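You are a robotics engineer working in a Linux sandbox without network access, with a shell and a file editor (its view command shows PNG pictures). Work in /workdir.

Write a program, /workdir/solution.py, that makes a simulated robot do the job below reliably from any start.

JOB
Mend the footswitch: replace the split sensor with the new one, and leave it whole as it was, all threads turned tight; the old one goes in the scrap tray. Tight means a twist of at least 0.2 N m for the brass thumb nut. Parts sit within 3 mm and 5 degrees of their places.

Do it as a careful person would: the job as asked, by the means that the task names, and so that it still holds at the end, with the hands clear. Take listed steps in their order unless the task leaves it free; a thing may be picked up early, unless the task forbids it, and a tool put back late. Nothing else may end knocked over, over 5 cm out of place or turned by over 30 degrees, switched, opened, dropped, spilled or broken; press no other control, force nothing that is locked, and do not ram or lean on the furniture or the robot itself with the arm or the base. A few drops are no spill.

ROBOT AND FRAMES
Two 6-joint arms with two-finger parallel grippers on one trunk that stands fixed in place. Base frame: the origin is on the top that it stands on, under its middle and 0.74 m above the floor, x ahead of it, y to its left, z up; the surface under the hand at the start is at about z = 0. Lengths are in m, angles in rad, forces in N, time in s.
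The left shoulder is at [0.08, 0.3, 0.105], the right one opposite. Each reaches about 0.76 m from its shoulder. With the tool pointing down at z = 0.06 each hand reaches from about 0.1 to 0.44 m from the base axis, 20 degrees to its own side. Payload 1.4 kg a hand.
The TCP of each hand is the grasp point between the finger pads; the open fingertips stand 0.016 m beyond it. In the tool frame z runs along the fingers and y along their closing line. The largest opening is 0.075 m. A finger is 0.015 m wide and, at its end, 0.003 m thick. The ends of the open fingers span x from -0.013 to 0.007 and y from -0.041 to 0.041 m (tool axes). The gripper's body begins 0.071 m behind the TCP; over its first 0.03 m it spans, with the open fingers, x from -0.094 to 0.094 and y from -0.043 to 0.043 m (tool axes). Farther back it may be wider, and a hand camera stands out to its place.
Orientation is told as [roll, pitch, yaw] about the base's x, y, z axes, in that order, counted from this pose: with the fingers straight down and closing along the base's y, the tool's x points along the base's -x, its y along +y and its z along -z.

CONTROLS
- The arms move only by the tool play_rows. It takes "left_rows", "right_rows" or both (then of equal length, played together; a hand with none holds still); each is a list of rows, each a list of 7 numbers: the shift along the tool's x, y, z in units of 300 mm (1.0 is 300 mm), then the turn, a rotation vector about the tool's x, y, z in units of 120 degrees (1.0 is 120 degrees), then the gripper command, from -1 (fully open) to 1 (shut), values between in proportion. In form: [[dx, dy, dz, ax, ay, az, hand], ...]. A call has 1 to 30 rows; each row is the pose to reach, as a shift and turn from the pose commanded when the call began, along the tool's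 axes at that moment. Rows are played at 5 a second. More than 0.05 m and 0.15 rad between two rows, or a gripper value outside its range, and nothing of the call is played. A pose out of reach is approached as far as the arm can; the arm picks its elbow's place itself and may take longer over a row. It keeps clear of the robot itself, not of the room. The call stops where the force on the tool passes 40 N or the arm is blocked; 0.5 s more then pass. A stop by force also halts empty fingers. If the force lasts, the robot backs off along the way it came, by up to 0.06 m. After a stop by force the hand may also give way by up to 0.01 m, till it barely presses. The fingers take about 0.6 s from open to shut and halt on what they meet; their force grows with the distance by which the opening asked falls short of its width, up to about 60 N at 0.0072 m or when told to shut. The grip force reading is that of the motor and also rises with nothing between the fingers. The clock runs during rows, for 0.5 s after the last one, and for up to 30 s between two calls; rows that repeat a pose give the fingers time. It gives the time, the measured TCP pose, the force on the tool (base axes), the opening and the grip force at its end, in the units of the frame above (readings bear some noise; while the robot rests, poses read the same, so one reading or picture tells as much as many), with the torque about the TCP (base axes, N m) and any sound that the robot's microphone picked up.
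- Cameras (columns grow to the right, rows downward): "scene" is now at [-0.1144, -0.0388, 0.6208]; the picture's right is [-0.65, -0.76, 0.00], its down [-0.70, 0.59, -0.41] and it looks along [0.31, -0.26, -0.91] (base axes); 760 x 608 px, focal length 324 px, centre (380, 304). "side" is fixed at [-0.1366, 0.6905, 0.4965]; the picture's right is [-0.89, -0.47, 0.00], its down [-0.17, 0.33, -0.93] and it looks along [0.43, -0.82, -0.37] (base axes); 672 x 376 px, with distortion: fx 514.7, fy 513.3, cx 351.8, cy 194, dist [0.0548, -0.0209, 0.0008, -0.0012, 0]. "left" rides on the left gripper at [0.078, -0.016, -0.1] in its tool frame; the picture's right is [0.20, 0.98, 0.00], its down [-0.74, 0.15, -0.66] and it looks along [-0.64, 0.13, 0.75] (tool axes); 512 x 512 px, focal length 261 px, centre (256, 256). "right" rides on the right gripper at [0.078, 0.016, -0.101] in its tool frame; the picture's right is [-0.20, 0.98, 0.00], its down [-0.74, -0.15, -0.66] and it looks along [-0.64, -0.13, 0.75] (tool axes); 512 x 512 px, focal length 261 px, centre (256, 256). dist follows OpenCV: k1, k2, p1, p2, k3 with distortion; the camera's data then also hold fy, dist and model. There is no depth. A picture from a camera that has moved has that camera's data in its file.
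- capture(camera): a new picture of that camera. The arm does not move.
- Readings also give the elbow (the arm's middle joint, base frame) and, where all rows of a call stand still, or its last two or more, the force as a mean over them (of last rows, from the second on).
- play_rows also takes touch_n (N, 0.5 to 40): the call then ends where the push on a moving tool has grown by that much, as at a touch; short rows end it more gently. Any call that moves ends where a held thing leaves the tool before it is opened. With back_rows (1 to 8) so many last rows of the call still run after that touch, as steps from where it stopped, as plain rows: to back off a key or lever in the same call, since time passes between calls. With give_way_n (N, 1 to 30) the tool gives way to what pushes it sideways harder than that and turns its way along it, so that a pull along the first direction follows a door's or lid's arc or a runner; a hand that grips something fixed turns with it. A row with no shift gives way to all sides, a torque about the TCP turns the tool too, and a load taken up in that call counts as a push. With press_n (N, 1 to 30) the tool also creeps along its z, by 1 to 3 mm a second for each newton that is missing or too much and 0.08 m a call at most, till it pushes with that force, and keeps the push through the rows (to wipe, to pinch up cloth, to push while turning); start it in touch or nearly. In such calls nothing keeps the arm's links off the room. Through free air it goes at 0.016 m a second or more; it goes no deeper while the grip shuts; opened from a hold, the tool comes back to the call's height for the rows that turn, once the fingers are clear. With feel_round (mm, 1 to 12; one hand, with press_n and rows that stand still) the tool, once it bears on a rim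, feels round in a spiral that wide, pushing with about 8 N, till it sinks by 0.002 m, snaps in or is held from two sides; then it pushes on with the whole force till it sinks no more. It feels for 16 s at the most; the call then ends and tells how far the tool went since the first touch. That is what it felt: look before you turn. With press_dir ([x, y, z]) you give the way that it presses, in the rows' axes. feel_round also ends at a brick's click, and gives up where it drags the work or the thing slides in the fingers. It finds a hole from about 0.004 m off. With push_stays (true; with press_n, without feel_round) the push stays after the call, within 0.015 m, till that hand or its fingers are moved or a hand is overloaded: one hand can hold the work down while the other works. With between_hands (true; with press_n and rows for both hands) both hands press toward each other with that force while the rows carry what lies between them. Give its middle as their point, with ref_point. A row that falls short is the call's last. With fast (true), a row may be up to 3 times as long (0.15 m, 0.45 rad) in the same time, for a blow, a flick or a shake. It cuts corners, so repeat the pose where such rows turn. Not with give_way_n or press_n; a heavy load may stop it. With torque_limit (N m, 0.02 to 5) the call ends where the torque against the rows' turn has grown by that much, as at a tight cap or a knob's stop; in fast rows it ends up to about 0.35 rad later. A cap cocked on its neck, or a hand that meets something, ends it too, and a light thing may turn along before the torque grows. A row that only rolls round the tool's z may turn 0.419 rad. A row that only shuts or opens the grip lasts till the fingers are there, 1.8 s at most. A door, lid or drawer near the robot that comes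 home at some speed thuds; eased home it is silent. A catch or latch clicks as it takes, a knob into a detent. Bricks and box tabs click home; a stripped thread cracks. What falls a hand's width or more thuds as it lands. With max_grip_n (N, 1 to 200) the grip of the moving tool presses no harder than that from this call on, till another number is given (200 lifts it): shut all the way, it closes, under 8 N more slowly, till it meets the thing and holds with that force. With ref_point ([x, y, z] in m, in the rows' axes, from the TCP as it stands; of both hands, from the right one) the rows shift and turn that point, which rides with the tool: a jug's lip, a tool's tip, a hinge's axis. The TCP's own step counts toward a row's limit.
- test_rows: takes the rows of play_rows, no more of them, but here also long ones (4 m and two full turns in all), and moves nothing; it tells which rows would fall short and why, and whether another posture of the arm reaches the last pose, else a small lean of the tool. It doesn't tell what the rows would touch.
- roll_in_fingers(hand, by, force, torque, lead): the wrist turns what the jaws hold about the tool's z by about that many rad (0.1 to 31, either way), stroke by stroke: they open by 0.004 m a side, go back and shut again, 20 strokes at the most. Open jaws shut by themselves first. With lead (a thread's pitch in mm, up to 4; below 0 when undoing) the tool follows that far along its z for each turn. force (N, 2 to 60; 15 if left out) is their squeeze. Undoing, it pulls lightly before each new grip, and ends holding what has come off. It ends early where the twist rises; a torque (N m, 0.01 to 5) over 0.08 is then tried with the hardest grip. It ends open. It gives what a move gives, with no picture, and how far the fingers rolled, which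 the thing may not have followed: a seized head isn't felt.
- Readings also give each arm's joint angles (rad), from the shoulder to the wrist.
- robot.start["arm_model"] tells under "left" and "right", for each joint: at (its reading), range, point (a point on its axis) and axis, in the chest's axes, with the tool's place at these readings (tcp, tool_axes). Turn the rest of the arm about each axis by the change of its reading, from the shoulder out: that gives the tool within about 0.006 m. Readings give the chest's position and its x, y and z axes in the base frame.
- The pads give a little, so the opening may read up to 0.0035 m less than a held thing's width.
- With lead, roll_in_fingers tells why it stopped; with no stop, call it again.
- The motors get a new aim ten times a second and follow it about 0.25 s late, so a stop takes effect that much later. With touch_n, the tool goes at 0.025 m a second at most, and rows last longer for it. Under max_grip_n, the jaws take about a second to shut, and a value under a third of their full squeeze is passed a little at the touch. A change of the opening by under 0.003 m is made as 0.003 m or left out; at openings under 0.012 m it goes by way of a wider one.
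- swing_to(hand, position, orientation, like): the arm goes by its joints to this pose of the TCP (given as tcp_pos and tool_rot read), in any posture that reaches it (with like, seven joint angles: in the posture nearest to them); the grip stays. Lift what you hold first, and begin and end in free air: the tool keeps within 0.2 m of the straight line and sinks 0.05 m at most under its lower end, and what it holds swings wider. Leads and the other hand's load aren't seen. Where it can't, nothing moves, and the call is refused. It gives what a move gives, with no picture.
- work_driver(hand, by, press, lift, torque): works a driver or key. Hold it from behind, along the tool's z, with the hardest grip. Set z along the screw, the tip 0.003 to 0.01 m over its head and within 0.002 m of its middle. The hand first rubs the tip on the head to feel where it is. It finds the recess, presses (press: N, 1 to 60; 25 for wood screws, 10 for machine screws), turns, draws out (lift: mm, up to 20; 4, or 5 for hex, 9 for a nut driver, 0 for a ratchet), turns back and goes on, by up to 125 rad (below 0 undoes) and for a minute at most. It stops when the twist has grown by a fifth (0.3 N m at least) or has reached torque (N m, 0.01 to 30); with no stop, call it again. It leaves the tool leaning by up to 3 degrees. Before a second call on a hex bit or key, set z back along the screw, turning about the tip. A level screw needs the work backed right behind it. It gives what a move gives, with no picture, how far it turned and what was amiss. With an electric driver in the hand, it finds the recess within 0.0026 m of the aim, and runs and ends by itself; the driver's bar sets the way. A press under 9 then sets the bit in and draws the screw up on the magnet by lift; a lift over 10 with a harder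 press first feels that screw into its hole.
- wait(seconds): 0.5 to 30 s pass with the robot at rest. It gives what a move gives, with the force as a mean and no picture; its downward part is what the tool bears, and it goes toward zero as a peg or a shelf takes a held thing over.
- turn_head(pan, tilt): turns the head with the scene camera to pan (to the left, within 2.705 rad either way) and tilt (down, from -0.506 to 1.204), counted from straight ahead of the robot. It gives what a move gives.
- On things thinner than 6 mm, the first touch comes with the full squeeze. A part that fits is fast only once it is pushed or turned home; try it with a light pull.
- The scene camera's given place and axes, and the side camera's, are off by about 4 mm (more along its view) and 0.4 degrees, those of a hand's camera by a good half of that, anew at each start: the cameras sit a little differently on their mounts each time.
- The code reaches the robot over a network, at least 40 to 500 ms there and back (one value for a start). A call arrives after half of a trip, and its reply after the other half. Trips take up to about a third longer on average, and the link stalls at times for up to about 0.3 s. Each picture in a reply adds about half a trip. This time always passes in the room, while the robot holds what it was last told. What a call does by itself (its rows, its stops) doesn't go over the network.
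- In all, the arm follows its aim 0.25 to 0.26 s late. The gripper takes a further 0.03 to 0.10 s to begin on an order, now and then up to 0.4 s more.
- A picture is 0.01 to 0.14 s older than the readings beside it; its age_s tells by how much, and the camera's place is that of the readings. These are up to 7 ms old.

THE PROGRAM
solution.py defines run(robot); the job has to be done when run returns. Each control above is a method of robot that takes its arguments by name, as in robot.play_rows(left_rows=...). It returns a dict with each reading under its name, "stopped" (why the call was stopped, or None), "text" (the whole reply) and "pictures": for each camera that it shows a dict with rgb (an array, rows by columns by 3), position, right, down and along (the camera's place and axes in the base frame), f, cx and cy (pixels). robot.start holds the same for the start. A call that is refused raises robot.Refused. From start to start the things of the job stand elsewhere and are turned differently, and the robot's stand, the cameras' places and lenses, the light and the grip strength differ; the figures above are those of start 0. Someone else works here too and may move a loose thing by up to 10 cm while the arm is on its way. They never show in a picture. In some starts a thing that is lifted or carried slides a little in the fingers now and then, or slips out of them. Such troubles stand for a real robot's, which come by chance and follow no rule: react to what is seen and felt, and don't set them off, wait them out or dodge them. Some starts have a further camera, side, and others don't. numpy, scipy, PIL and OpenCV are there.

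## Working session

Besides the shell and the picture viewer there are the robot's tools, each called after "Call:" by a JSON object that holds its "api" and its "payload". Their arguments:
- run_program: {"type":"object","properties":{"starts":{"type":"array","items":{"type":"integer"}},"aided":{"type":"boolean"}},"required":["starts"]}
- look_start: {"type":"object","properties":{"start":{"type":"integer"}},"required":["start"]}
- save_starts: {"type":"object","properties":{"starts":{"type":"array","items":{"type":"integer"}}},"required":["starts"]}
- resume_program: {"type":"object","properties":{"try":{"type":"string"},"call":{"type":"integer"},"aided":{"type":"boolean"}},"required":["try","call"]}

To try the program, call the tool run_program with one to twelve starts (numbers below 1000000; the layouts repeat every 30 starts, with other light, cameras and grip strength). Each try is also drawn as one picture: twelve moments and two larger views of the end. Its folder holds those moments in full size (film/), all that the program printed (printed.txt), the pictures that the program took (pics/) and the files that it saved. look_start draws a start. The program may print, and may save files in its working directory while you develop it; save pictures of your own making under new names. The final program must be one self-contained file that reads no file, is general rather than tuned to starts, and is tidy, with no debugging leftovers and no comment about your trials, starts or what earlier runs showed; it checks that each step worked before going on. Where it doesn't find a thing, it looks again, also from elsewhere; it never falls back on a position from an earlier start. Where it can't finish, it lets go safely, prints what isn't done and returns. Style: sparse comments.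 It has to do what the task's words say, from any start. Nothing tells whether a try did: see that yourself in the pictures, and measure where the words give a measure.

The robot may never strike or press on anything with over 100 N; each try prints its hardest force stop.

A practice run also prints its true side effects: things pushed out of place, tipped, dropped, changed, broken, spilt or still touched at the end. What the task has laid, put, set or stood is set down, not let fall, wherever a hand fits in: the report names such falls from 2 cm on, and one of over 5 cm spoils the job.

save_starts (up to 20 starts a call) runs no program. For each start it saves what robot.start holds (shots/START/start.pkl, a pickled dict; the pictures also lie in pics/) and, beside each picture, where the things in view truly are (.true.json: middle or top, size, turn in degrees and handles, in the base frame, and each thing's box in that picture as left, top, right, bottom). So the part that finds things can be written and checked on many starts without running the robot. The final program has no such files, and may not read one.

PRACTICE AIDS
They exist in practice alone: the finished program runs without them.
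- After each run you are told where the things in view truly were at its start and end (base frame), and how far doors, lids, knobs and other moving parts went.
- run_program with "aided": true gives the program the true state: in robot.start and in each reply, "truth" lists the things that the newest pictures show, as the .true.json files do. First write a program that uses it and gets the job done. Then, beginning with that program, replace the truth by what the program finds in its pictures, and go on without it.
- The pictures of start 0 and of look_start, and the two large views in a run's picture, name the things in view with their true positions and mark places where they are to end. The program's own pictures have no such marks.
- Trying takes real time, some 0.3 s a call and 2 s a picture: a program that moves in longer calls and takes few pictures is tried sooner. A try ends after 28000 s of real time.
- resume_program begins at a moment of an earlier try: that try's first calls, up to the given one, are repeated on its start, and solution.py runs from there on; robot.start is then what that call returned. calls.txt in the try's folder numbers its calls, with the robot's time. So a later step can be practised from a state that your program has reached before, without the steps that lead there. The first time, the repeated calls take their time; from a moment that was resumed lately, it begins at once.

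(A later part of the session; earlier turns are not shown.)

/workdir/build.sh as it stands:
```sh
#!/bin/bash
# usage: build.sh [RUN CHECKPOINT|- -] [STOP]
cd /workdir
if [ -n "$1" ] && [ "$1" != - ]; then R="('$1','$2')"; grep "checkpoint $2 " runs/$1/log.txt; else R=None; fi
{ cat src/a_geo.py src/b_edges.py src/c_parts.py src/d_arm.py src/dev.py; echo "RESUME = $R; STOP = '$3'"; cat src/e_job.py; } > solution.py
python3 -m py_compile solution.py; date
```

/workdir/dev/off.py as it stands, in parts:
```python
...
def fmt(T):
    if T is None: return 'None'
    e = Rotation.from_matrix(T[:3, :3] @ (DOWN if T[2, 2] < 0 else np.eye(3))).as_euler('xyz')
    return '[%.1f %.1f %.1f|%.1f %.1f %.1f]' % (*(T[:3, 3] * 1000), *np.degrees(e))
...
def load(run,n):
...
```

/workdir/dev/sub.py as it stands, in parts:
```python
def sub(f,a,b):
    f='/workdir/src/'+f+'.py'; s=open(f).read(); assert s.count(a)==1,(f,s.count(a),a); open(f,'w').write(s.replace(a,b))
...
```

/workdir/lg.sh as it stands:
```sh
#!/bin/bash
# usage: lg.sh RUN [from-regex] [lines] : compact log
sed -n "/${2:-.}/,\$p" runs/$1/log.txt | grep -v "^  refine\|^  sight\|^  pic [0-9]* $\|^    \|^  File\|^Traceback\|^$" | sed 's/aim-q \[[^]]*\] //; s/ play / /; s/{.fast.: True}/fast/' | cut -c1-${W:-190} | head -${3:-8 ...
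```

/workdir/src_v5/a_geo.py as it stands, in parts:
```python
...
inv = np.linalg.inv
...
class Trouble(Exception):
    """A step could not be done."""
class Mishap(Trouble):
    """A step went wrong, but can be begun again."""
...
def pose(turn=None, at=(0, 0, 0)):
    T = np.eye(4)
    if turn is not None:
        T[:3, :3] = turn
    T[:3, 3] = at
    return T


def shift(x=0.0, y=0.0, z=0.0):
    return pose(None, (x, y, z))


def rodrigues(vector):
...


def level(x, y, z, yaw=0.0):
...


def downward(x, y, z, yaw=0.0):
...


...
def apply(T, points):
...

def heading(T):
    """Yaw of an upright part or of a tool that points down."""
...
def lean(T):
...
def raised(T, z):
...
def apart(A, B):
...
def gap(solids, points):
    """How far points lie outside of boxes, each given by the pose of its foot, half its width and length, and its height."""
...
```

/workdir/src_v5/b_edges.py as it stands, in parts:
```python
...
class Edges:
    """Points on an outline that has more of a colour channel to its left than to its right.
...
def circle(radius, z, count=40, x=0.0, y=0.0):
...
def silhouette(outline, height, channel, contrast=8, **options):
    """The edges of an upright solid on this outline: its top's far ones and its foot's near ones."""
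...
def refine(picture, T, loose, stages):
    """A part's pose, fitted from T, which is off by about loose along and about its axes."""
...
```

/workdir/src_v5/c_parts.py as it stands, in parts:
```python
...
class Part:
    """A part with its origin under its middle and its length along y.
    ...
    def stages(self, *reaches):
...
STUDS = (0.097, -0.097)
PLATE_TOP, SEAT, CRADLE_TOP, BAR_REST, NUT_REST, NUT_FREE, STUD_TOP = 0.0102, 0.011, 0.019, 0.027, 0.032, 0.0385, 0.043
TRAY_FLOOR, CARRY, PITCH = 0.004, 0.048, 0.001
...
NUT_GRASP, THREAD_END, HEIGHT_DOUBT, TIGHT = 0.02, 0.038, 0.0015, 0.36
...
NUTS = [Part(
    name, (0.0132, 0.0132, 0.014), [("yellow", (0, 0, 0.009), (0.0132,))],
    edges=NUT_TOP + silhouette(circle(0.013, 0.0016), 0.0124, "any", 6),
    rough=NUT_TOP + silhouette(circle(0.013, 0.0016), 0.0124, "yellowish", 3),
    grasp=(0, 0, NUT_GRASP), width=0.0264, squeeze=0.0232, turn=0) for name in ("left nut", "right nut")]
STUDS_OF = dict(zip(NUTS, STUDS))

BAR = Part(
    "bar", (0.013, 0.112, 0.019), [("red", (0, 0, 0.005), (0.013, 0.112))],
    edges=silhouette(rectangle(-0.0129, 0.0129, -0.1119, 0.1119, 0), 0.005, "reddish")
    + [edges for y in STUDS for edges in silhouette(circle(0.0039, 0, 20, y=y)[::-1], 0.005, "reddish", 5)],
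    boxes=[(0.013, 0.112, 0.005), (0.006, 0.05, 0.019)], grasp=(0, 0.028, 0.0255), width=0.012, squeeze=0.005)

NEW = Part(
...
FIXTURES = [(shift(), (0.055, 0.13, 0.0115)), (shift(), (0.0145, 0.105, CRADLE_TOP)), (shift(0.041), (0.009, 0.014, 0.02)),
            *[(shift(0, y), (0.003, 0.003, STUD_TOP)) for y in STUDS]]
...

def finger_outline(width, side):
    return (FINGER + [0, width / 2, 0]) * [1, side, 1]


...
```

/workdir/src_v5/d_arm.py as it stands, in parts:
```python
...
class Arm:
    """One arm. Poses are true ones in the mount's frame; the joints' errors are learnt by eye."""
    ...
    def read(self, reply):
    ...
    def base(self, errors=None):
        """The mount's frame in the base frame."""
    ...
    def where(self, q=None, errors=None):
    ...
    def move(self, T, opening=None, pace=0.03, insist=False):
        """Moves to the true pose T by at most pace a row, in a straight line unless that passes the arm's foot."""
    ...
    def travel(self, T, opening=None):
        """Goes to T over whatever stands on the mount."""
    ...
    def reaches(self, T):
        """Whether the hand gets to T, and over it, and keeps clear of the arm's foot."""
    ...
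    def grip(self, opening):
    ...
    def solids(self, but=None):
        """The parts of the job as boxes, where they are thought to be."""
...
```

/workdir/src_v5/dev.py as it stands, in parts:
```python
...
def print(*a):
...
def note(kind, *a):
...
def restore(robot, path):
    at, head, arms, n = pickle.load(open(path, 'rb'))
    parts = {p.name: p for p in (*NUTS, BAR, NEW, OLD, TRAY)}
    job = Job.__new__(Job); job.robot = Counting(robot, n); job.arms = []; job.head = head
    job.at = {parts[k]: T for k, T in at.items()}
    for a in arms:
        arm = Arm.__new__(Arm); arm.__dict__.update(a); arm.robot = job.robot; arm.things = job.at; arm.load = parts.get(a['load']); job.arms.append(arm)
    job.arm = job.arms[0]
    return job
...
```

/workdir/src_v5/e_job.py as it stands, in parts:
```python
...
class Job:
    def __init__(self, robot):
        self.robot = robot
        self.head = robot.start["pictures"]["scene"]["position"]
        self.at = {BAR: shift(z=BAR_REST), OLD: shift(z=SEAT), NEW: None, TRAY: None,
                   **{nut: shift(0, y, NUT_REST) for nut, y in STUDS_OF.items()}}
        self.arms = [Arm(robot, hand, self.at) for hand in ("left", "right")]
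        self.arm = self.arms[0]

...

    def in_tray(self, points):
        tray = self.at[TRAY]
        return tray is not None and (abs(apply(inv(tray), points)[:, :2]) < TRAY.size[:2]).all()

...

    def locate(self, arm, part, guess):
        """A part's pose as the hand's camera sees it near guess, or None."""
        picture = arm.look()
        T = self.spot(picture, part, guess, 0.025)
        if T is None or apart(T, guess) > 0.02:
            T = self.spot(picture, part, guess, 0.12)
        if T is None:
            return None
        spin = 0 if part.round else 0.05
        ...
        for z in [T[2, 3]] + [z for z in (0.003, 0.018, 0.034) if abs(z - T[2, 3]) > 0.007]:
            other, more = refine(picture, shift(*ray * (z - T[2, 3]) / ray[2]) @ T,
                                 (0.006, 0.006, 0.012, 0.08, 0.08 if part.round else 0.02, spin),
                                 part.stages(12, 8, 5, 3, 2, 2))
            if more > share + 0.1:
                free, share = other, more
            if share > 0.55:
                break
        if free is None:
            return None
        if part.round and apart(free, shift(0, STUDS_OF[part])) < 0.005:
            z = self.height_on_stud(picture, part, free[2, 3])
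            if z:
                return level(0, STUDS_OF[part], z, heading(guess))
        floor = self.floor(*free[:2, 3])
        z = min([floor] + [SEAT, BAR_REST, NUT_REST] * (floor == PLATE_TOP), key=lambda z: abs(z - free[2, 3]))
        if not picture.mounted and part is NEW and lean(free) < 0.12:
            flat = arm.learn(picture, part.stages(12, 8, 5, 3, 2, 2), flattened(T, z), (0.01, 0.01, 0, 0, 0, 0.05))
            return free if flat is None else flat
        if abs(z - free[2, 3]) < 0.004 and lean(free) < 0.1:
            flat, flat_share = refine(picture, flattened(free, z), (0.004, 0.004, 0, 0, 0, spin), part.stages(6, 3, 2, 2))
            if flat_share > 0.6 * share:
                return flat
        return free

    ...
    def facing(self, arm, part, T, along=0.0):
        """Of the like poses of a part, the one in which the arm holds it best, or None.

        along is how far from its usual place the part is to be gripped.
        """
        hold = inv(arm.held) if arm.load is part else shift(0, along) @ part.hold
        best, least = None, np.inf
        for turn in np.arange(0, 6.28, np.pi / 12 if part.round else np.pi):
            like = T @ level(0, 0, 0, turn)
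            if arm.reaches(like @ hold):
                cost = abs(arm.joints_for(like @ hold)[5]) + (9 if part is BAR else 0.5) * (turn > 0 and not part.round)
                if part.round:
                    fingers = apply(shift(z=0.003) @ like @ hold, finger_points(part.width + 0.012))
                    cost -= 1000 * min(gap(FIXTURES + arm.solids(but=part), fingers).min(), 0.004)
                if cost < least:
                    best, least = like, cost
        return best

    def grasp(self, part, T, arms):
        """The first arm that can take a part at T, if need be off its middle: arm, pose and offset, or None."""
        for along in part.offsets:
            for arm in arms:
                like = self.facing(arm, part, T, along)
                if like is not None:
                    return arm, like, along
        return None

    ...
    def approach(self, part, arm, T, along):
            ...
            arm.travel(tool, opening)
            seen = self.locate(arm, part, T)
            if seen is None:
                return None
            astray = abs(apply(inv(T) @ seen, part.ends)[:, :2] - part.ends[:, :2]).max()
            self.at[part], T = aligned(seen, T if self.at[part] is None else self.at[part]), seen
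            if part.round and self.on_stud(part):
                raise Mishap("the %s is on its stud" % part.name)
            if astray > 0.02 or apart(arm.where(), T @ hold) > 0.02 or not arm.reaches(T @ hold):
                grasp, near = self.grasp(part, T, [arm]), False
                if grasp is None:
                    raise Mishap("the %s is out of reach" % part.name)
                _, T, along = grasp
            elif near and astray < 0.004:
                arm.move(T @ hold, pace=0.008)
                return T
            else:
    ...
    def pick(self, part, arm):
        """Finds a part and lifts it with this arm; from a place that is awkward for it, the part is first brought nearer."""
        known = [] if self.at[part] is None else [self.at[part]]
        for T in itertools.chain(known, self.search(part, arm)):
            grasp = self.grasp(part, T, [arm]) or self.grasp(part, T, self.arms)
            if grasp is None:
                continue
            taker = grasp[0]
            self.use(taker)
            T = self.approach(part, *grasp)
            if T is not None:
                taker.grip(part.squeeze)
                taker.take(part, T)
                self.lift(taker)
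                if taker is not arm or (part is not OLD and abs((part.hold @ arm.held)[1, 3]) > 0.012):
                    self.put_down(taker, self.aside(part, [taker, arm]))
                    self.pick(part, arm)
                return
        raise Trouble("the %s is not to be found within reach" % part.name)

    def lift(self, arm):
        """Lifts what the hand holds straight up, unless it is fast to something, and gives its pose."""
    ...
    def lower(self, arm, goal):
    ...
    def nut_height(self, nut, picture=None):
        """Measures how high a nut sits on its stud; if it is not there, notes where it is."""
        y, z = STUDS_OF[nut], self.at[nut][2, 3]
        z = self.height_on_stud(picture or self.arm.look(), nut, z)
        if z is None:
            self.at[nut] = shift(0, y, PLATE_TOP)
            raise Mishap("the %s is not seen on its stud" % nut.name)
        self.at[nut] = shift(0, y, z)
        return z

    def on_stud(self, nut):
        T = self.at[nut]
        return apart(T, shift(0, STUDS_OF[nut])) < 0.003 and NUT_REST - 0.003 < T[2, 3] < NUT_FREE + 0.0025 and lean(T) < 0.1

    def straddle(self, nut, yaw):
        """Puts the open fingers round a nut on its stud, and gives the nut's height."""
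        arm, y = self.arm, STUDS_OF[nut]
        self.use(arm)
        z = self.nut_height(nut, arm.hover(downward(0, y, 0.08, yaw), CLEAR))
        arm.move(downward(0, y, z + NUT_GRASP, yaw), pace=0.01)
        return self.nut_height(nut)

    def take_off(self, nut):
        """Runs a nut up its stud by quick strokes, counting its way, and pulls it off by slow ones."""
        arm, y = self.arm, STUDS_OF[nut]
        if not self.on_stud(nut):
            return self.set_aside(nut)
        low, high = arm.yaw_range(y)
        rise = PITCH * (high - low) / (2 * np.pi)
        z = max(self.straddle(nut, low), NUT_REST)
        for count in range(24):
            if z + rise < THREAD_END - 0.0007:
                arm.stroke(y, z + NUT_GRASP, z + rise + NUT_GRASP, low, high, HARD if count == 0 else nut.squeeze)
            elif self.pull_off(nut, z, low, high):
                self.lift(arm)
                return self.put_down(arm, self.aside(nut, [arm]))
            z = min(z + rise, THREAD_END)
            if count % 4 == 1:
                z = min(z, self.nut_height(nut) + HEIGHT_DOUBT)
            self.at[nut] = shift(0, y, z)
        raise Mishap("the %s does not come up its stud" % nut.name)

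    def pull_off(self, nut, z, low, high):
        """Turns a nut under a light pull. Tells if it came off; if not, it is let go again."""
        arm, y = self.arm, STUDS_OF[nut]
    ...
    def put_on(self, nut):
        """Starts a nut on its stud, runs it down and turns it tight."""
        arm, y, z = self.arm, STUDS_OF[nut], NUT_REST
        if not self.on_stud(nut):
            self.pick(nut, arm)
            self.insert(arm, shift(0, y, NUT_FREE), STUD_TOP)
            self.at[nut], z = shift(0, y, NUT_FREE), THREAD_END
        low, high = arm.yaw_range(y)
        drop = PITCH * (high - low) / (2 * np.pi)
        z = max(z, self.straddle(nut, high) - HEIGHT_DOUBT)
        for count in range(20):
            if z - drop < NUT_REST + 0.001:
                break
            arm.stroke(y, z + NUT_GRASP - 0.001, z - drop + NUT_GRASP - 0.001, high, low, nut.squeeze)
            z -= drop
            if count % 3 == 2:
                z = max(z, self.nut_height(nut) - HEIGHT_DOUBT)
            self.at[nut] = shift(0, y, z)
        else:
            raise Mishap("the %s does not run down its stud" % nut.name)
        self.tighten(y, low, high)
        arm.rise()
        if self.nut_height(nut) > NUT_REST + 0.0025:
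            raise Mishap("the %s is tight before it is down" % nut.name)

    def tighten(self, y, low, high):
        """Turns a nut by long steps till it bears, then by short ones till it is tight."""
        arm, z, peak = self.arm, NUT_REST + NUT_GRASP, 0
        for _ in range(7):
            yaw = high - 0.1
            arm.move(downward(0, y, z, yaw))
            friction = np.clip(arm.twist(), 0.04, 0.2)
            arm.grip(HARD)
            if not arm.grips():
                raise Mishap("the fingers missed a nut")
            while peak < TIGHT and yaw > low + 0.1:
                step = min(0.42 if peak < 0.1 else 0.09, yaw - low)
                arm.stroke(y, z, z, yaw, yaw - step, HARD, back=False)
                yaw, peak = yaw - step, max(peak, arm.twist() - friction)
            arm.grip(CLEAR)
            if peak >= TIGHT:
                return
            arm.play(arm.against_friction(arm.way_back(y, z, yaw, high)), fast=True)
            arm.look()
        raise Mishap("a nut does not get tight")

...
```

```bash
cd /workdir; cat > /tmp/v.py <<'E'
exec(open('dev/off.py').read())
import glob
def rocked(T,pitch): return T@pose(rodrigues([pitch,0,0]))@downward(0,0,0,-np.pi/2)@shift(0.0025,0,-0.015)
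for f in sorted(glob.glob('runs/02[1-5]_*/cp_undo1.pkl')):
    at,head,arms,n=pickle.load(open(f,'rb'))
    a=arms[0]; arm=Arm.__new__(Arm); arm.__dict__.update(a)
    ok=[(y,round(psi)) for y in (0,0.05,0.1,0.15,0.2,-0.05,-0.1) for psi in (0,np.pi) if all(arm.reaches(rocked(level(0.11,y,0.006,psi),p)) for p in (-0.68,0,0.68))]
    print(f[5:17],arm.hand[0],(arm.base()[:2,3]*1000).round(),ok if arm.hand=='left' or len(ok)<6 else len(ok),'new',fmt(at['new sensor'])[:14],'tray',fmt(at['tray'])[:14])
E
python3 /tmp/v.py
```

```text
021_start103 r [ 261. -290.] [(0, 0), (0, 3), (0.05, 3), (-0.05, 0)] new [9.0 237.0 0.0 tray [-20.0 -288.0 
021_start116 l [216.  68.] [(0.2, 0)] new None tray [-8.0 -272.0 0
021_start120 r [ 260. -288.] [(0, 0), (0, 3), (0.05, 3), (-0.05, 0)] new [6.0 309.0 0.0 tray [-36.0 -256.0 
021_start122 r [ 255. -288.] [(0, 0), (0, 3), (0.05, 3), (-0.05, 0)] new [-15.0 282.0 0 tray [4.0 -284.0 0.
021_start126 r [ 267. -290.] [(0, 0), (0, 3), (-0.05, 0)] new [-9.0 312.0 0. tray [-24.0 -296.0 
021_start129 r [ 259. -341.] [(0, 0), (0.05, 0), (0.05, 3), (0.1, 3)] new [3.0 234.0 0.0 tray None
021_start131 l [228.  59.] [(0.2, 0)] new [18.0 258.0 0. tray [-4.0 -264.0 0
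021_start135 l [209.  62.] [(0.15, 0), (0.2, 0)] new [9.0 276.0 0.0 tray [-4.0 -268.0 0
021_start143 l [220.  58.] [(0.2, 0)] new [18.0 300.0 0. tray [0.0 -284.0 0.
023_start138 l [199.  61.] [(0.15, 0), (0.2, 0)] new None tray [-4.0 -260.0 0
024_start131 l [228.  59.] [(0.2, 0)] new [18.0 258.0 0. tray [-4.0 -264.0 0
024_start139 r [ 245. -284.] [(0, 0), (0, 3), (0.05, 3), (-0.05, 0), (-0.1, 0)] new [9.0 237.0 0.0 tray [-24.0 -276.0 
024_start144 r [ 259. -341.] [(0, 0), (0, 3), (0.05, 3), (0.1, 3)] new [-21.0 312.0 0 tray None
024_start146 l [215.  65.] [(0.2, 0)] new None tray [-8.0 -268.0 0
024_start149 l [203.  65.] [(0.15, 0), (0.2, 0)] new None tray [-12.0 -272.0 
024_start153 r [ 254. -288.] [(0, 0), (0, 3), (0.05, 3), (-0.05, 0)] new [0.0 291.0 0.0 tray [-44.0 -280.0 
024_start157 r [ 239. -290.] [(0, 0), (0, 3), (0.05, 3), (-0.05, 0), (-0.1, 0)] new [-3.0 306.0 0. tray [-12.0 -268.0 
024_start160 r [ 252. -290.] [(0, 0), (0, 3), (0.05, 3), (-0.05, 0)] new [-3.0 315.0 0. tray [-28.0 -284.0 
024_start162 r [ 251. -289.] [(0, 0), (0, 3), (0.05, 3), (-0.05, 0)] new [3.0 327.0 0.0 tray [12.0 -296.0 0
024_start167 r [ 266. -294.] [(0, 0), (0, 3), (0.05, 3), (-0.05, 0)] new [-21.0 270.0 0 tray [-20.0 -280.0 
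025_start157 r [ 239. -290.] [(0, 0), (0, 3), (0.05, 3), (-0.05, 0), (-0.1, 0)] new [-3.0 306.0 0. tray [-12.0 -268.0 
025_start160 r [ 251. -290.] [(0, 0), (0, 3), (0.05, 3), (-0.05, 0)] new [-3.0 315.0 0. tray [-28.0 -284.0 
025_start171 r [ 268. -288.] [(0, 0), (0, 3), (-0.05, 0)] new [18.0 339.0 0. tray [-60.0 -280.0 
025_start173 l [221.  57.] [(0.2, 0)] new [6.0 294.0 0.0 tray [0.0 -280.0 0.
025_start175 r [ 255. -290.] [(0, 0), (0, 3), (0.05, 3), (-0.05, 0), (-0.05, 3)] new [-6.0 261.0 0. tray [-16.0 -292.0 
025_start176 l [214.  64.] [(0.2, 0)] new None tray [-12.0 -268.0 
025_start178 r [ 269. -285.] [(0, 0), (0, 3), (-0.05, 0)] new [15.0 312.0 0. tray [-52.0 -268.0 
025_start182 r [ 254. -288.] [(0, 0), (0, 3), (0.05, 3), (-0.05, 0)] new [-18.0 285.0 0 tray [4.0 -276.0 0.
```

```bash
cd /workdir; cat > /tmp/e.py <<'E'
exec(open('/workdir/dev/sub.py').read())
sub('src/c_parts.py','''STUDS_OF = dict(zip(NUTS, STUDS))
''','''STUDS_OF = dict(zip(NUTS, STUDS))

# A nut that lies on its head shows its domed underside.
FLIP, MIDDLE, UPRIGHT, ROCK = pose(np.diag([1, -1, -1]), (0, 0, 0.014)), np.array([0, 0, 0.007]), 0.88, 0.68
DOME = [Edges(circle(0.0036, 0.014, 16), "dark", 2), Edges(circle(0.0134, 0.0107), "light", 2, side=1)]
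UPTURNED = Part("nut", NUTS[0].size, NUTS[0].patches, edges=DOME + silhouette(circle(0.0134, 0.001), 0.0097, "any", 6),
                rough=DOME + silhouette(circle(0.0134, 0.001), 0.0097, "yellowish", 3))
''')
sub('src/c_parts.py','''def finger_outline(''','''def rocked(T, z, angle):
    """The hand with its fingertips at the height z of a nut at T, leaning about their closing line."""
    return T @ pose(rodrigues([angle, 0, 0]), (0, 0, z)) @ downward(0, 0, 0, -np.pi / 2) @ shift(0.0025, 0, -0.015)


def finger_outline(''')
sub('src/e_job.py','''        self.arms = [Arm(robot''','''        self.axis = {nut: np.array([0, 0, 1]) for nut in NUTS}
        self.arms = [Arm(robot''')
sub('src/e_job.py','''    def locate(self, arm, part, guess):''','''    def tumbled(self, picture, nut, T, share):
        """Notes which way a nut near T points. If it fits better than share when not upright, gives the place under it."""
        self.axis[nut], best, least = np.array([0, 0, 1]), None, max(share + 0.05, 0.38)
        for tilt, count in ((0, 1), (0.8, 6), (1.57, 10), (2.35, 6), (3.14, 1)) if share < 0.7 else ():
            for yaw in np.arange(count) * 2 * np.pi / count:
                other = level(*apply(T, (0, 0, 0.009)), yaw) @ pose(rodrigues([tilt, 0, 0])) @ shift(*-MIDDLE)
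                part, turn = (nut, np.eye(4)) if apply(inv(other), picture.pose[:3, 3])[2] > MIDDLE[2] else (UPTURNED, FLIP)
                other, more = refine(picture, other @ turn, (0.004, 0.004, 0.004, 0.25, 0.25, 0), part.stages(12, 8, 5, 3, 2, 2))
                if more > least:
                    best, least = other @ turn, more
        if best is None or best[2, 2] > UPRIGHT:
            return None
        self.axis[nut], middle = best[:3, 2], apply(best, MIDDLE)
        foot = middle[2] - MIDDLE[2] * np.cos(lean(best)) - nut.size[0] * np.sin(lean(best))
        z, ray = self.support(*middle[:2], foot), middle - picture.pose[:3, 3]
        note("  tumbled", best[:3, 2], round(least, 2), round(share, 2), middle, z)  # dev
        return level(*(middle + ray * (z - foot) / ray[2])[:2], z, heading(T))

    def locate(self, arm, part, guess):''')
sub('src/e_job.py','''        if free is None:
            return None
        if part.round and apart''','''        fallen = self.tumbled(picture, part, T, share) if part.round else None
        if fallen is not None or free is None:
            return fallen
        if part.round and apart''')
sub('src/e_job.py','''        floor = self.floor(*free[:2, 3])
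        z = min([floor] + [SEAT, BAR_REST, NUT_REST] * (floor == PLATE_TOP), key=lambda z: abs(z - free[2, 3]))
''','''        z = self.support(*free[:3, 3])
''')
sub('src/e_job.py','''    def in_tray(self, points):''','''    def support(self, x, y, z):
        """The height nearest to z at which a part may lie there."""
        floor = self.floor(x, y)
        return min([floor] + [SEAT, BAR_REST, NUT_REST] * (floor == PLATE_TOP), key=lambda height: abs(height - z))

    def in_tray(self, points):''')
sub('src/e_job.py','''                    cost -= 1000 * min(gap(FIXTURES + arm.solids(but=part), fingers).min(), 0.004)
''','''                    cost -= 1000 * min(gap(FIXTURES + arm.solids(but=part), fingers).min(), 0.004)
                    cost += 60 * self.askew(part, like)
''')
sub('src/e_job.py','''    def grasp(self, part, T, arms):''','''    def askew(self, part, T):
        """How far the fingers' closing line at T is from a diameter of a nut."""
        return abs(self.axis[part] @ T[:3, 0]) if part.round else 0

    def grasp(self, part, T, arms):''')
sub('src/e_job.py','''            if astray > 0.02 or apart(arm.where(), T @ hold) > 0.02 or not arm.reaches(T @ hold):''','''            if max(astray, apart(arm.where(), T @ hold)) > 0.02 or self.askew(part, T) > 0.3 or not arm.reaches(T @ hold):''')
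sub('src/e_job.py','''                self.lift(taker)
                if taker''','''                self.lift(taker)
                if part.round and self.axis[part][2] < UPRIGHT:
                    self.stand_up(taker)
                    raise Mishap("the %s had fallen over" % part.name)
                if taker''')
sub('src/e_job.py','''        T = self.at[nut]
        return apart(T, shift(0, STUDS_OF[nut])) < 0.003 and NUT_REST - 0.003 < T[2, 3] < NUT_FREE + 0.0025 and lean(T) < 0.1
''','''        T = self.at[nut]
        upright = lean(T) < 0.1 and self.axis[nut][2] > UPRIGHT
        return upright and apart(T, shift(0, STUDS_OF[nut])) < 0.003 and NUT_REST - 0.003 < T[2, 3] < NUT_FREE + 0.0025

    def stand_up(self, arm):
        """Sets a fallen nut down where there is room, and rolls it upright by quarter turns between the fingers."""
        nut = arm.load
        for y, yaw in itertools.product((0, 0.05, 0.1, 0.15, 0.2, -0.05), (0, np.pi)):
            place = level(0.11, y, 0, yaw)
            if (all(arm.reaches(rocked(place, 0.006, angle)) for angle in (-ROCK, ROCK))
                    and gap(arm.solids(but=nut), apply(place, np.linspace((0, -0.1, 0), (0, 0.1, 0), 20))).min() > 0.02):
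                break
        else:
            raise Trouble("there is no room to turn the %s over" % nut.name)
        arm.travel(raised(place, CARRY) @ inv(arm.held))
        self.lower(arm, place)
        T = self.locate(arm, nut, place)
        if T is None or apart(T, place) > 0.015 or self.axis[nut][2] > UPRIGHT or self.askew(nut, place) > 0.3:
            return
        _, across, up = self.axis[nut] @ place[:3, :3]
        self.at[nut] = place = level(*T[:2, 3], 0, yaw)
        angle = -ROCK if across < -0.5 else ROCK
        arm.move(rocked(place, 0.04, -angle), nut.width + 0.018)
        for z in (0.006, 0.012) if up < -0.7 else (0.012,):
            arm.move(rocked(place, 0.025, -angle))
            arm.move(rocked(place, z, -angle), pace=0.008)
            arm.grip(nut.squeeze)
            for height, way in ((0.025, -1), (0.025, 1), (0.016 - z, 1)):
                arm.move(rocked(place, height, way * angle), pace=0.008)
            arm.grip(nut.width + 0.018)
            arm.move(rocked(place, 0.025, angle))
        arm.move(shift(z=0.065) @ place @ nut.hold)
''')
sub('src/e_job.py','''        self.tighten(y, low, high)
''','''        self.tighten(nut, low, high)
''')
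sub('src/e_job.py','''    def tighten(self, y, low, high):''','''    def tighten(self, nut, low, high):''')
sub('src/e_job.py','''        arm, z, peak = self.arm, NUT_REST + NUT_GRASP, 0''','''        arm, y, z, peak = self.arm, STUDS_OF[nut], NUT_REST + NUT_GRASP, 0''')
sub('src/e_job.py','''                raise Mishap("the fingers missed a nut")''','''                raise Mishap("the fingers missed the %s" % nut.name)''')
sub('src/e_job.py','''        raise Mishap("a nut does not get tight")''','''        self.at[nut] = shift(0, y, PLATE_TOP)
        raise Mishap("the %s does not get tight" % nut.name)''')
sub('src/dev.py',"job.head = head\n","job.head = head; job.axis = {nut: np.array([0, 0, 1]) for nut in NUTS}\n")
E
python3 /tmp/e.py; ./build.sh 025_start157 nut0
```

```text
=== checkpoint nut0 call 316 sim 481.1 real 810
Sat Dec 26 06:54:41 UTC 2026Traceback (most recent call last):
  File "/tmp/e.py", line 2, in <module>
    sub('src/c_parts.py','''STUDS_OF = dict(zip(NUTS, STUDS))
    ~~~^^^^^^^^^^^^^^^^^^^^^^^^^^^^^^^^^^^^^^^^^^^^^^^^^^^^^^
    ''','''STUDS_OF = dict(zip(NUTS, STUDS))
    ^^^^^^^^^^^^^^^^^^^^^^^^^^^^^^^^^^^^^^^^
    ...<5 lines>...
                    rough=DOME + silhouette(circle(0.0134, 0.001), 0.0097, "yellowish", 3))
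                    ^^^^^^^^^^^^^^^^^^^^^^^^^^^^^^^^^^^^^^^^^^^^^^^^^^^^^^^^^^^^^^^^^^^^^^^
    ''')
    ^^^^
  File "<string>", line 2, in sub
FileNotFoundError: [Errno 2] No such file or directory: '/workdir/src/src/c_parts.py.py'
```

Call:
{"api": "resume_program", "payload": {"try": "025_start157", "call": 316, "aided": true}}

```text
start 157: the program ran to its end; ended at 719 s after 182 calls; force stops 0; side effects: none; picture: runs/027_start157/film.png
truly, at the start (base frame, m): sensor middle [0.251, 0.019, 0.008], turned 159.0 degrees; red pressure bar middle [0.257, -0.29, 0.037], turned -90.0 degrees; brass thumb nut middle [0.257, -0.193, 0.039], turned -90.0 degrees; brass thumb nut middle [0.257, -0.387, 0.039], turned -90.0 degrees; split sensor middle [0.257, -0.29, 0.019], turned -90.0 degrees; scrap tray top [0.247, -0.565, 0.004], turned -64.0 degrees; yellow lead middle [0.344, 0.29, 0.003]; red lead middle [0.344, 0.36, 0.003]; green lead middle [0.344, 0.22, 0.003]; sensor mount middle [0.257, -0.29, 0.022], turned -90.0 degrees; teal t-shirt middle [0.53, -0.166, 0.046], its own corners (two of the hem, then the upper outer ends) [[0.629, -0.209, 0.002], [0.597, -0.19, 0.002], [0.627, -0.127, 0.031], [0.626, -0.14, 0.004]], the middle of its top edge [0.472, -0.145, 0.079], 13% lying open; yellow jack plug middle [0.217, 0.312, 0.007], turned -96.0 degrees; yellow jack plug middle [0.217, 0.268, 0.007], turned -114.0 degrees; red jack plug middle [0.217, 0.338, 0.007], turned -95.0 degrees; green jack plug middle [0.217, 0.242, 0.007], turned -111.0 degrees; red jack plug middle [0.217, 0.382, 0.007], turned -95.0 degrees
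truly, at the end (base frame, m): sensor middle [0.253, -0.291, 0.019], turned 89.0 degrees; red pressure bar middle [0.253, -0.29, 0.037], turned -91.0 degrees; brass thumb nut middle [0.255, -0.194, 0.039], turned -143.0 degrees; brass thumb nut middle [0.252, -0.387, 0.039], turned 15.0 degrees; split sensor middle [0.242, -0.557, 0.012], turned -62.0 degrees; scrap tray top [0.247, -0.565, 0.004], turned -64.0 degrees; yellow lead middle [0.344, 0.29, 0.003]; red lead middle [0.344, 0.36, 0.003]; sensor mount middle [0.253, -0.291, 0.022], turned -91.0 degrees; green lead middle [0.344, 0.22, 0.003]; yellow jack plug middle [0.217, 0.312, 0.007], turned -96.0 degrees; yellow jack plug middle [0.217, 0.268, 0.007], turned -114.0 degrees; green jack plug middle [0.217, 0.242, 0.007], turned -111.0 degrees; green jack plug middle [0.217, 0.198, 0.007], turned -101.0 degrees; scrap tray middle [0.247, -0.565, 0.014], turned -64.0 degrees; empty drink can middle [0.052, -0.47, 0.058], turned -15.0 degrees
MISHAP the right nut is not seen on its stud
MISHAP the right nut does not come free
MISHAP the right nut is on its stud
MISHAP the right nut is not seen on its stud
MISHAP the fingers missed the right nut
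MISHAP the right nut is on its stud
MISHAP a nut does not get tight
MISHAP the right nut is not seen on its stud
Stopped: the right nut is not seen on its stud. Not done: put back and tighten the right nut.
```

```bash
cd /workdir; cat dev/sub.py; sed -i "s#sub('src/\([a-z_]*\).py'#sub('\1'#" /tmp/e.py; python3 /tmp/e.py && ./build.sh 025_start157 nut0
```

```text
def sub(f,a,b):
    f='/workdir/src/'+f+'.py'; s=open(f).read(); assert s.count(a)==1,(f,s.count(a),a); open(f,'w').write(s.replace(a,b))
def between(f,a,z,b):
    f='/workdir/src/'+f+'.py'; s=open(f).read(); assert s.count(a)==1,(f,s.count(a),a); i=s.index(a); j=s.index(z,i+1) if z else len(s); open(f,'w').write(s[:i]+b+s[j:])
=== checkpoint nut0 call 316 sim 481.1 real 810
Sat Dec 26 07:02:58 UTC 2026
```

Call:
{"api": "resume_program", "payload": {"try": "025_start157", "call": 316, "aided": true}}

```text
start 157: the program ran to its end; ended at 651 s after 105 calls; force stops 0; side effects: none; picture: runs/028_start157/film.png
truly, at the start (base frame, m): sensor middle [0.251, 0.019, 0.008], turned 159.0 degrees; red pressure bar middle [0.257, -0.29, 0.037], turned -90.0 degrees; brass thumb nut middle [0.257, -0.193, 0.039], turned -90.0 degrees; brass thumb nut middle [0.257, -0.387, 0.039], turned -90.0 degrees; split sensor middle [0.257, -0.29, 0.019], turned -90.0 degrees; scrap tray top [0.247, -0.565, 0.004], turned -64.0 degrees; yellow lead middle [0.344, 0.29, 0.003]; red lead middle [0.344, 0.36, 0.003]; green lead middle [0.344, 0.22, 0.003]; sensor mount middle [0.257, -0.29, 0.022], turned -90.0 degrees; teal t-shirt middle [0.53, -0.166, 0.046], its own corners (two of the hem, then the upper outer ends) [[0.629, -0.209, 0.002], [0.597, -0.19, 0.002], [0.627, -0.127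, 0.031], [0.626, -0.14, 0.004]], the middle of its top edge [0.472, -0.145, 0.079], 13% lying open; yellow jack plug middle [0.217, 0.312, 0.007], turned -96.0 degrees; yellow jack plug middle [0.217, 0.268, 0.007], turned -114.0 degrees; red jack plug middle [0.217, 0.338, 0.007], turned -95.0 degrees; green jack plug middle [0.217, 0.242, 0.007], turned -111.0 degrees; red jack plug middle [0.217, 0.382, 0.007], turned -95.0 degrees
truly, at the end (base frame, m): sensor middle [0.255, -0.29, 0.019], turned 90.0 degrees; red pressure bar middle [0.256, -0.29, 0.037], turned -90.0 degrees; brass thumb nut middle [0.256, -0.193, 0.039], turned -142.0 degrees; brass thumb nut middle [0.256, -0.387, 0.039], turned 120.0 degrees; split sensor middle [0.242, -0.557, 0.012], turned -62.0 degrees; scrap tray top [0.247, -0.565, 0.004], turned -64.0 degrees; yellow lead middle [0.344, 0.29, 0.003]; red lead middle [0.344, 0.36, 0.003]; sensor mount middle [0.256, -0.29, 0.022], turned -90.0 degrees; green lead middle [0.344, 0.22, 0.003]; yellow jack plug middle [0.217, 0.312, 0.007], turned -96.0 degrees; yellow jack plug middle [0.217, 0.268, 0.007], turned -114.0 degrees; green jack plug middle [0.217, 0.242, 0.007], turned -111.0 degrees; green jack plug middle [0.217, 0.198, 0.007], turned -101.0 degrees; scrap tray middle [0.247, -0.565, 0.014], turned -64.0 degrees; empty drink can middle [0.052, -0.47, 0.058], turned -15.0 degrees
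MISHAP the right nut had fallen over
```

```bash
cd /workdir; W=150 ./lg.sh 028_start157 . 75 | grep -v "fast\|spot\|^ *[0-9]*s r" | head -40
```

```text
  pic 0 brass thumb nut [0.294, -0.4, 0.018] yaw -101.0 tilt 180 z [0.011, 0.025]
  tumbled [  -4.64   -2.25 -999.99] 0.76 0.4 [  36.61 -110.34   19.5 ] 0.011
  pic 1 brass thumb nut [0.294, -0.4, 0.018] yaw -101.0 tilt 180 z [0.011, 0.025]
  tumbled [   5.65    0.82 -999.98] 0.78 0.47 [  36.56 -110.17   19.38] 0.011
  pic 2 brass thumb nut [0.294, -0.399, 0.018] yaw -101.0 tilt 180 z [0.011, 0.025]
  held [-0.0 1.3 -1.5|0.2 0.0 0.0] 0.35 [37.8 -109.5 11.0|0.0 -0.1 60.3]
  pic 3 brass thumb nut [0.295, -0.399, 0.052] yaw -101.0 tilt 180 z [0.045, 0.059]
  held [-0.2 0.8 -1.5|0.2 -0.0 0.0] 0.45 [38.1 -108.8 44.7|0.2 -0.2 60.5]
  pic 4 brass thumb nut [0.365, -0.289, 0.007] yaw -162.0 tilt 180 z [0.0, 0.014]
  tumbled [   7.32   12.84 -999.89] 0.84 0.51 [108.71   0.14   7.49] 0.0
MISHAP the right nut had fallen over
<run_path>.Mishap: the right nut had fallen over
  held [0.1 -1.2 0.5|0.0 -0.0 -180.0] 0.64 [112.8 -5.7 -0.0|-0.0 -0.0 -90.5]
  pic 8 brass thumb nut [0.368, -0.295, 0.049] yaw 179.0 tilt 0 z [0.042, 0.057]
  held [0.0 -1.4 4.4|-0.4 0.0 180.0] 0.53 [111.8 -5.8 41.9|-0.6 0.0 -90.5]
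  pic 9 brass thumb nut [0.255, -0.386, 0.054] yaw 150.0 tilt 1 z [0.047, 0.061]
  held [0.0 -1.5 4.4|-0.4 0.0 180.0] 0.65 [-1.6 -96.2 46.9|-0.3 0.2 -119.8]
  pic 10 brass thumb nut [0.256, -0.386, 0.054] yaw 150.0 tilt 1 z [0.046, 0.061]
  held [0.1 -1.5 4.5|-0.4 0.0 180.0] 0.6 [0.1 -96.4 46.6|0.1 -0.1 -120.2]
  miss 0.61
  pic 11 brass thumb nut [0.257, -0.387, 0.045] yaw 150.0 tilt 0 z [0.038, 0.052]
  held [0.1 -1.6 4.5|-0.4 0.0 180.0] 0.74 [0.3 -97.2 38.2|0.1 -0.0 -120.0]
  pic 12 brass thumb nut [0.257, -0.387, 0.045] yaw 150.0 tilt 0 z [0.038, 0.052]
  pic 13 brass thumb nut [0.257, -0.387, 0.045] yaw 150.0 tilt 0 z [0.038, 0.052]
```

```bash
cd /workdir; cat >> src/dev.py <<'E'
DROP = ()
_play, _dropped, _rng, _step = Arm.play, set(), np.random.default_rng(), [0]
def _dropping(self, path, widths=None, **options):
    if self.load and any(d in self.load.name for d in DROP) and not options and (self.load.name, _step[0]) not in _dropped:
        a, b = self.where() @ self.held, self.where(path[-1]) @ self.held
        if min(a[2, 3], b[2, 3]) > 0.04 and apart(a, b) > 0.02:
            _dropped.add((self.load.name, _step[0]))
            near = [k for k in range(len(path)) if abs((self.where(path[k]) @ self.held)[1, 3]) < 0.22] or [0]
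            k = int(_rng.choice(near)); path = path[:k + 2]
            widths = [self.opening] * k + [self.load.width + 0.008] * (len(path) - k)
            print('DROP', self.load.name, fmt(self.where(path[k]) @ self.held))
    return _play(self, path, widths, **options)
Arm.play = _dropping
_checkpoint = checkpoint
def checkpoint(job, name):
    _step[0] += 1
    return _checkpoint(job, name)
E
sed -i "s/STOP = '\$3'\"/STOP = '\$3'; DROP = '\$DROP'.split()\"/" build.sh; DROP="nut bar sensor" ./build.sh - - && grep -n "^RESUME" solution.py
```

```text
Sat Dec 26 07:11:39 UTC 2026
854:RESUME = None; STOP = ''; DROP = 'nut bar sensor'.split()
```

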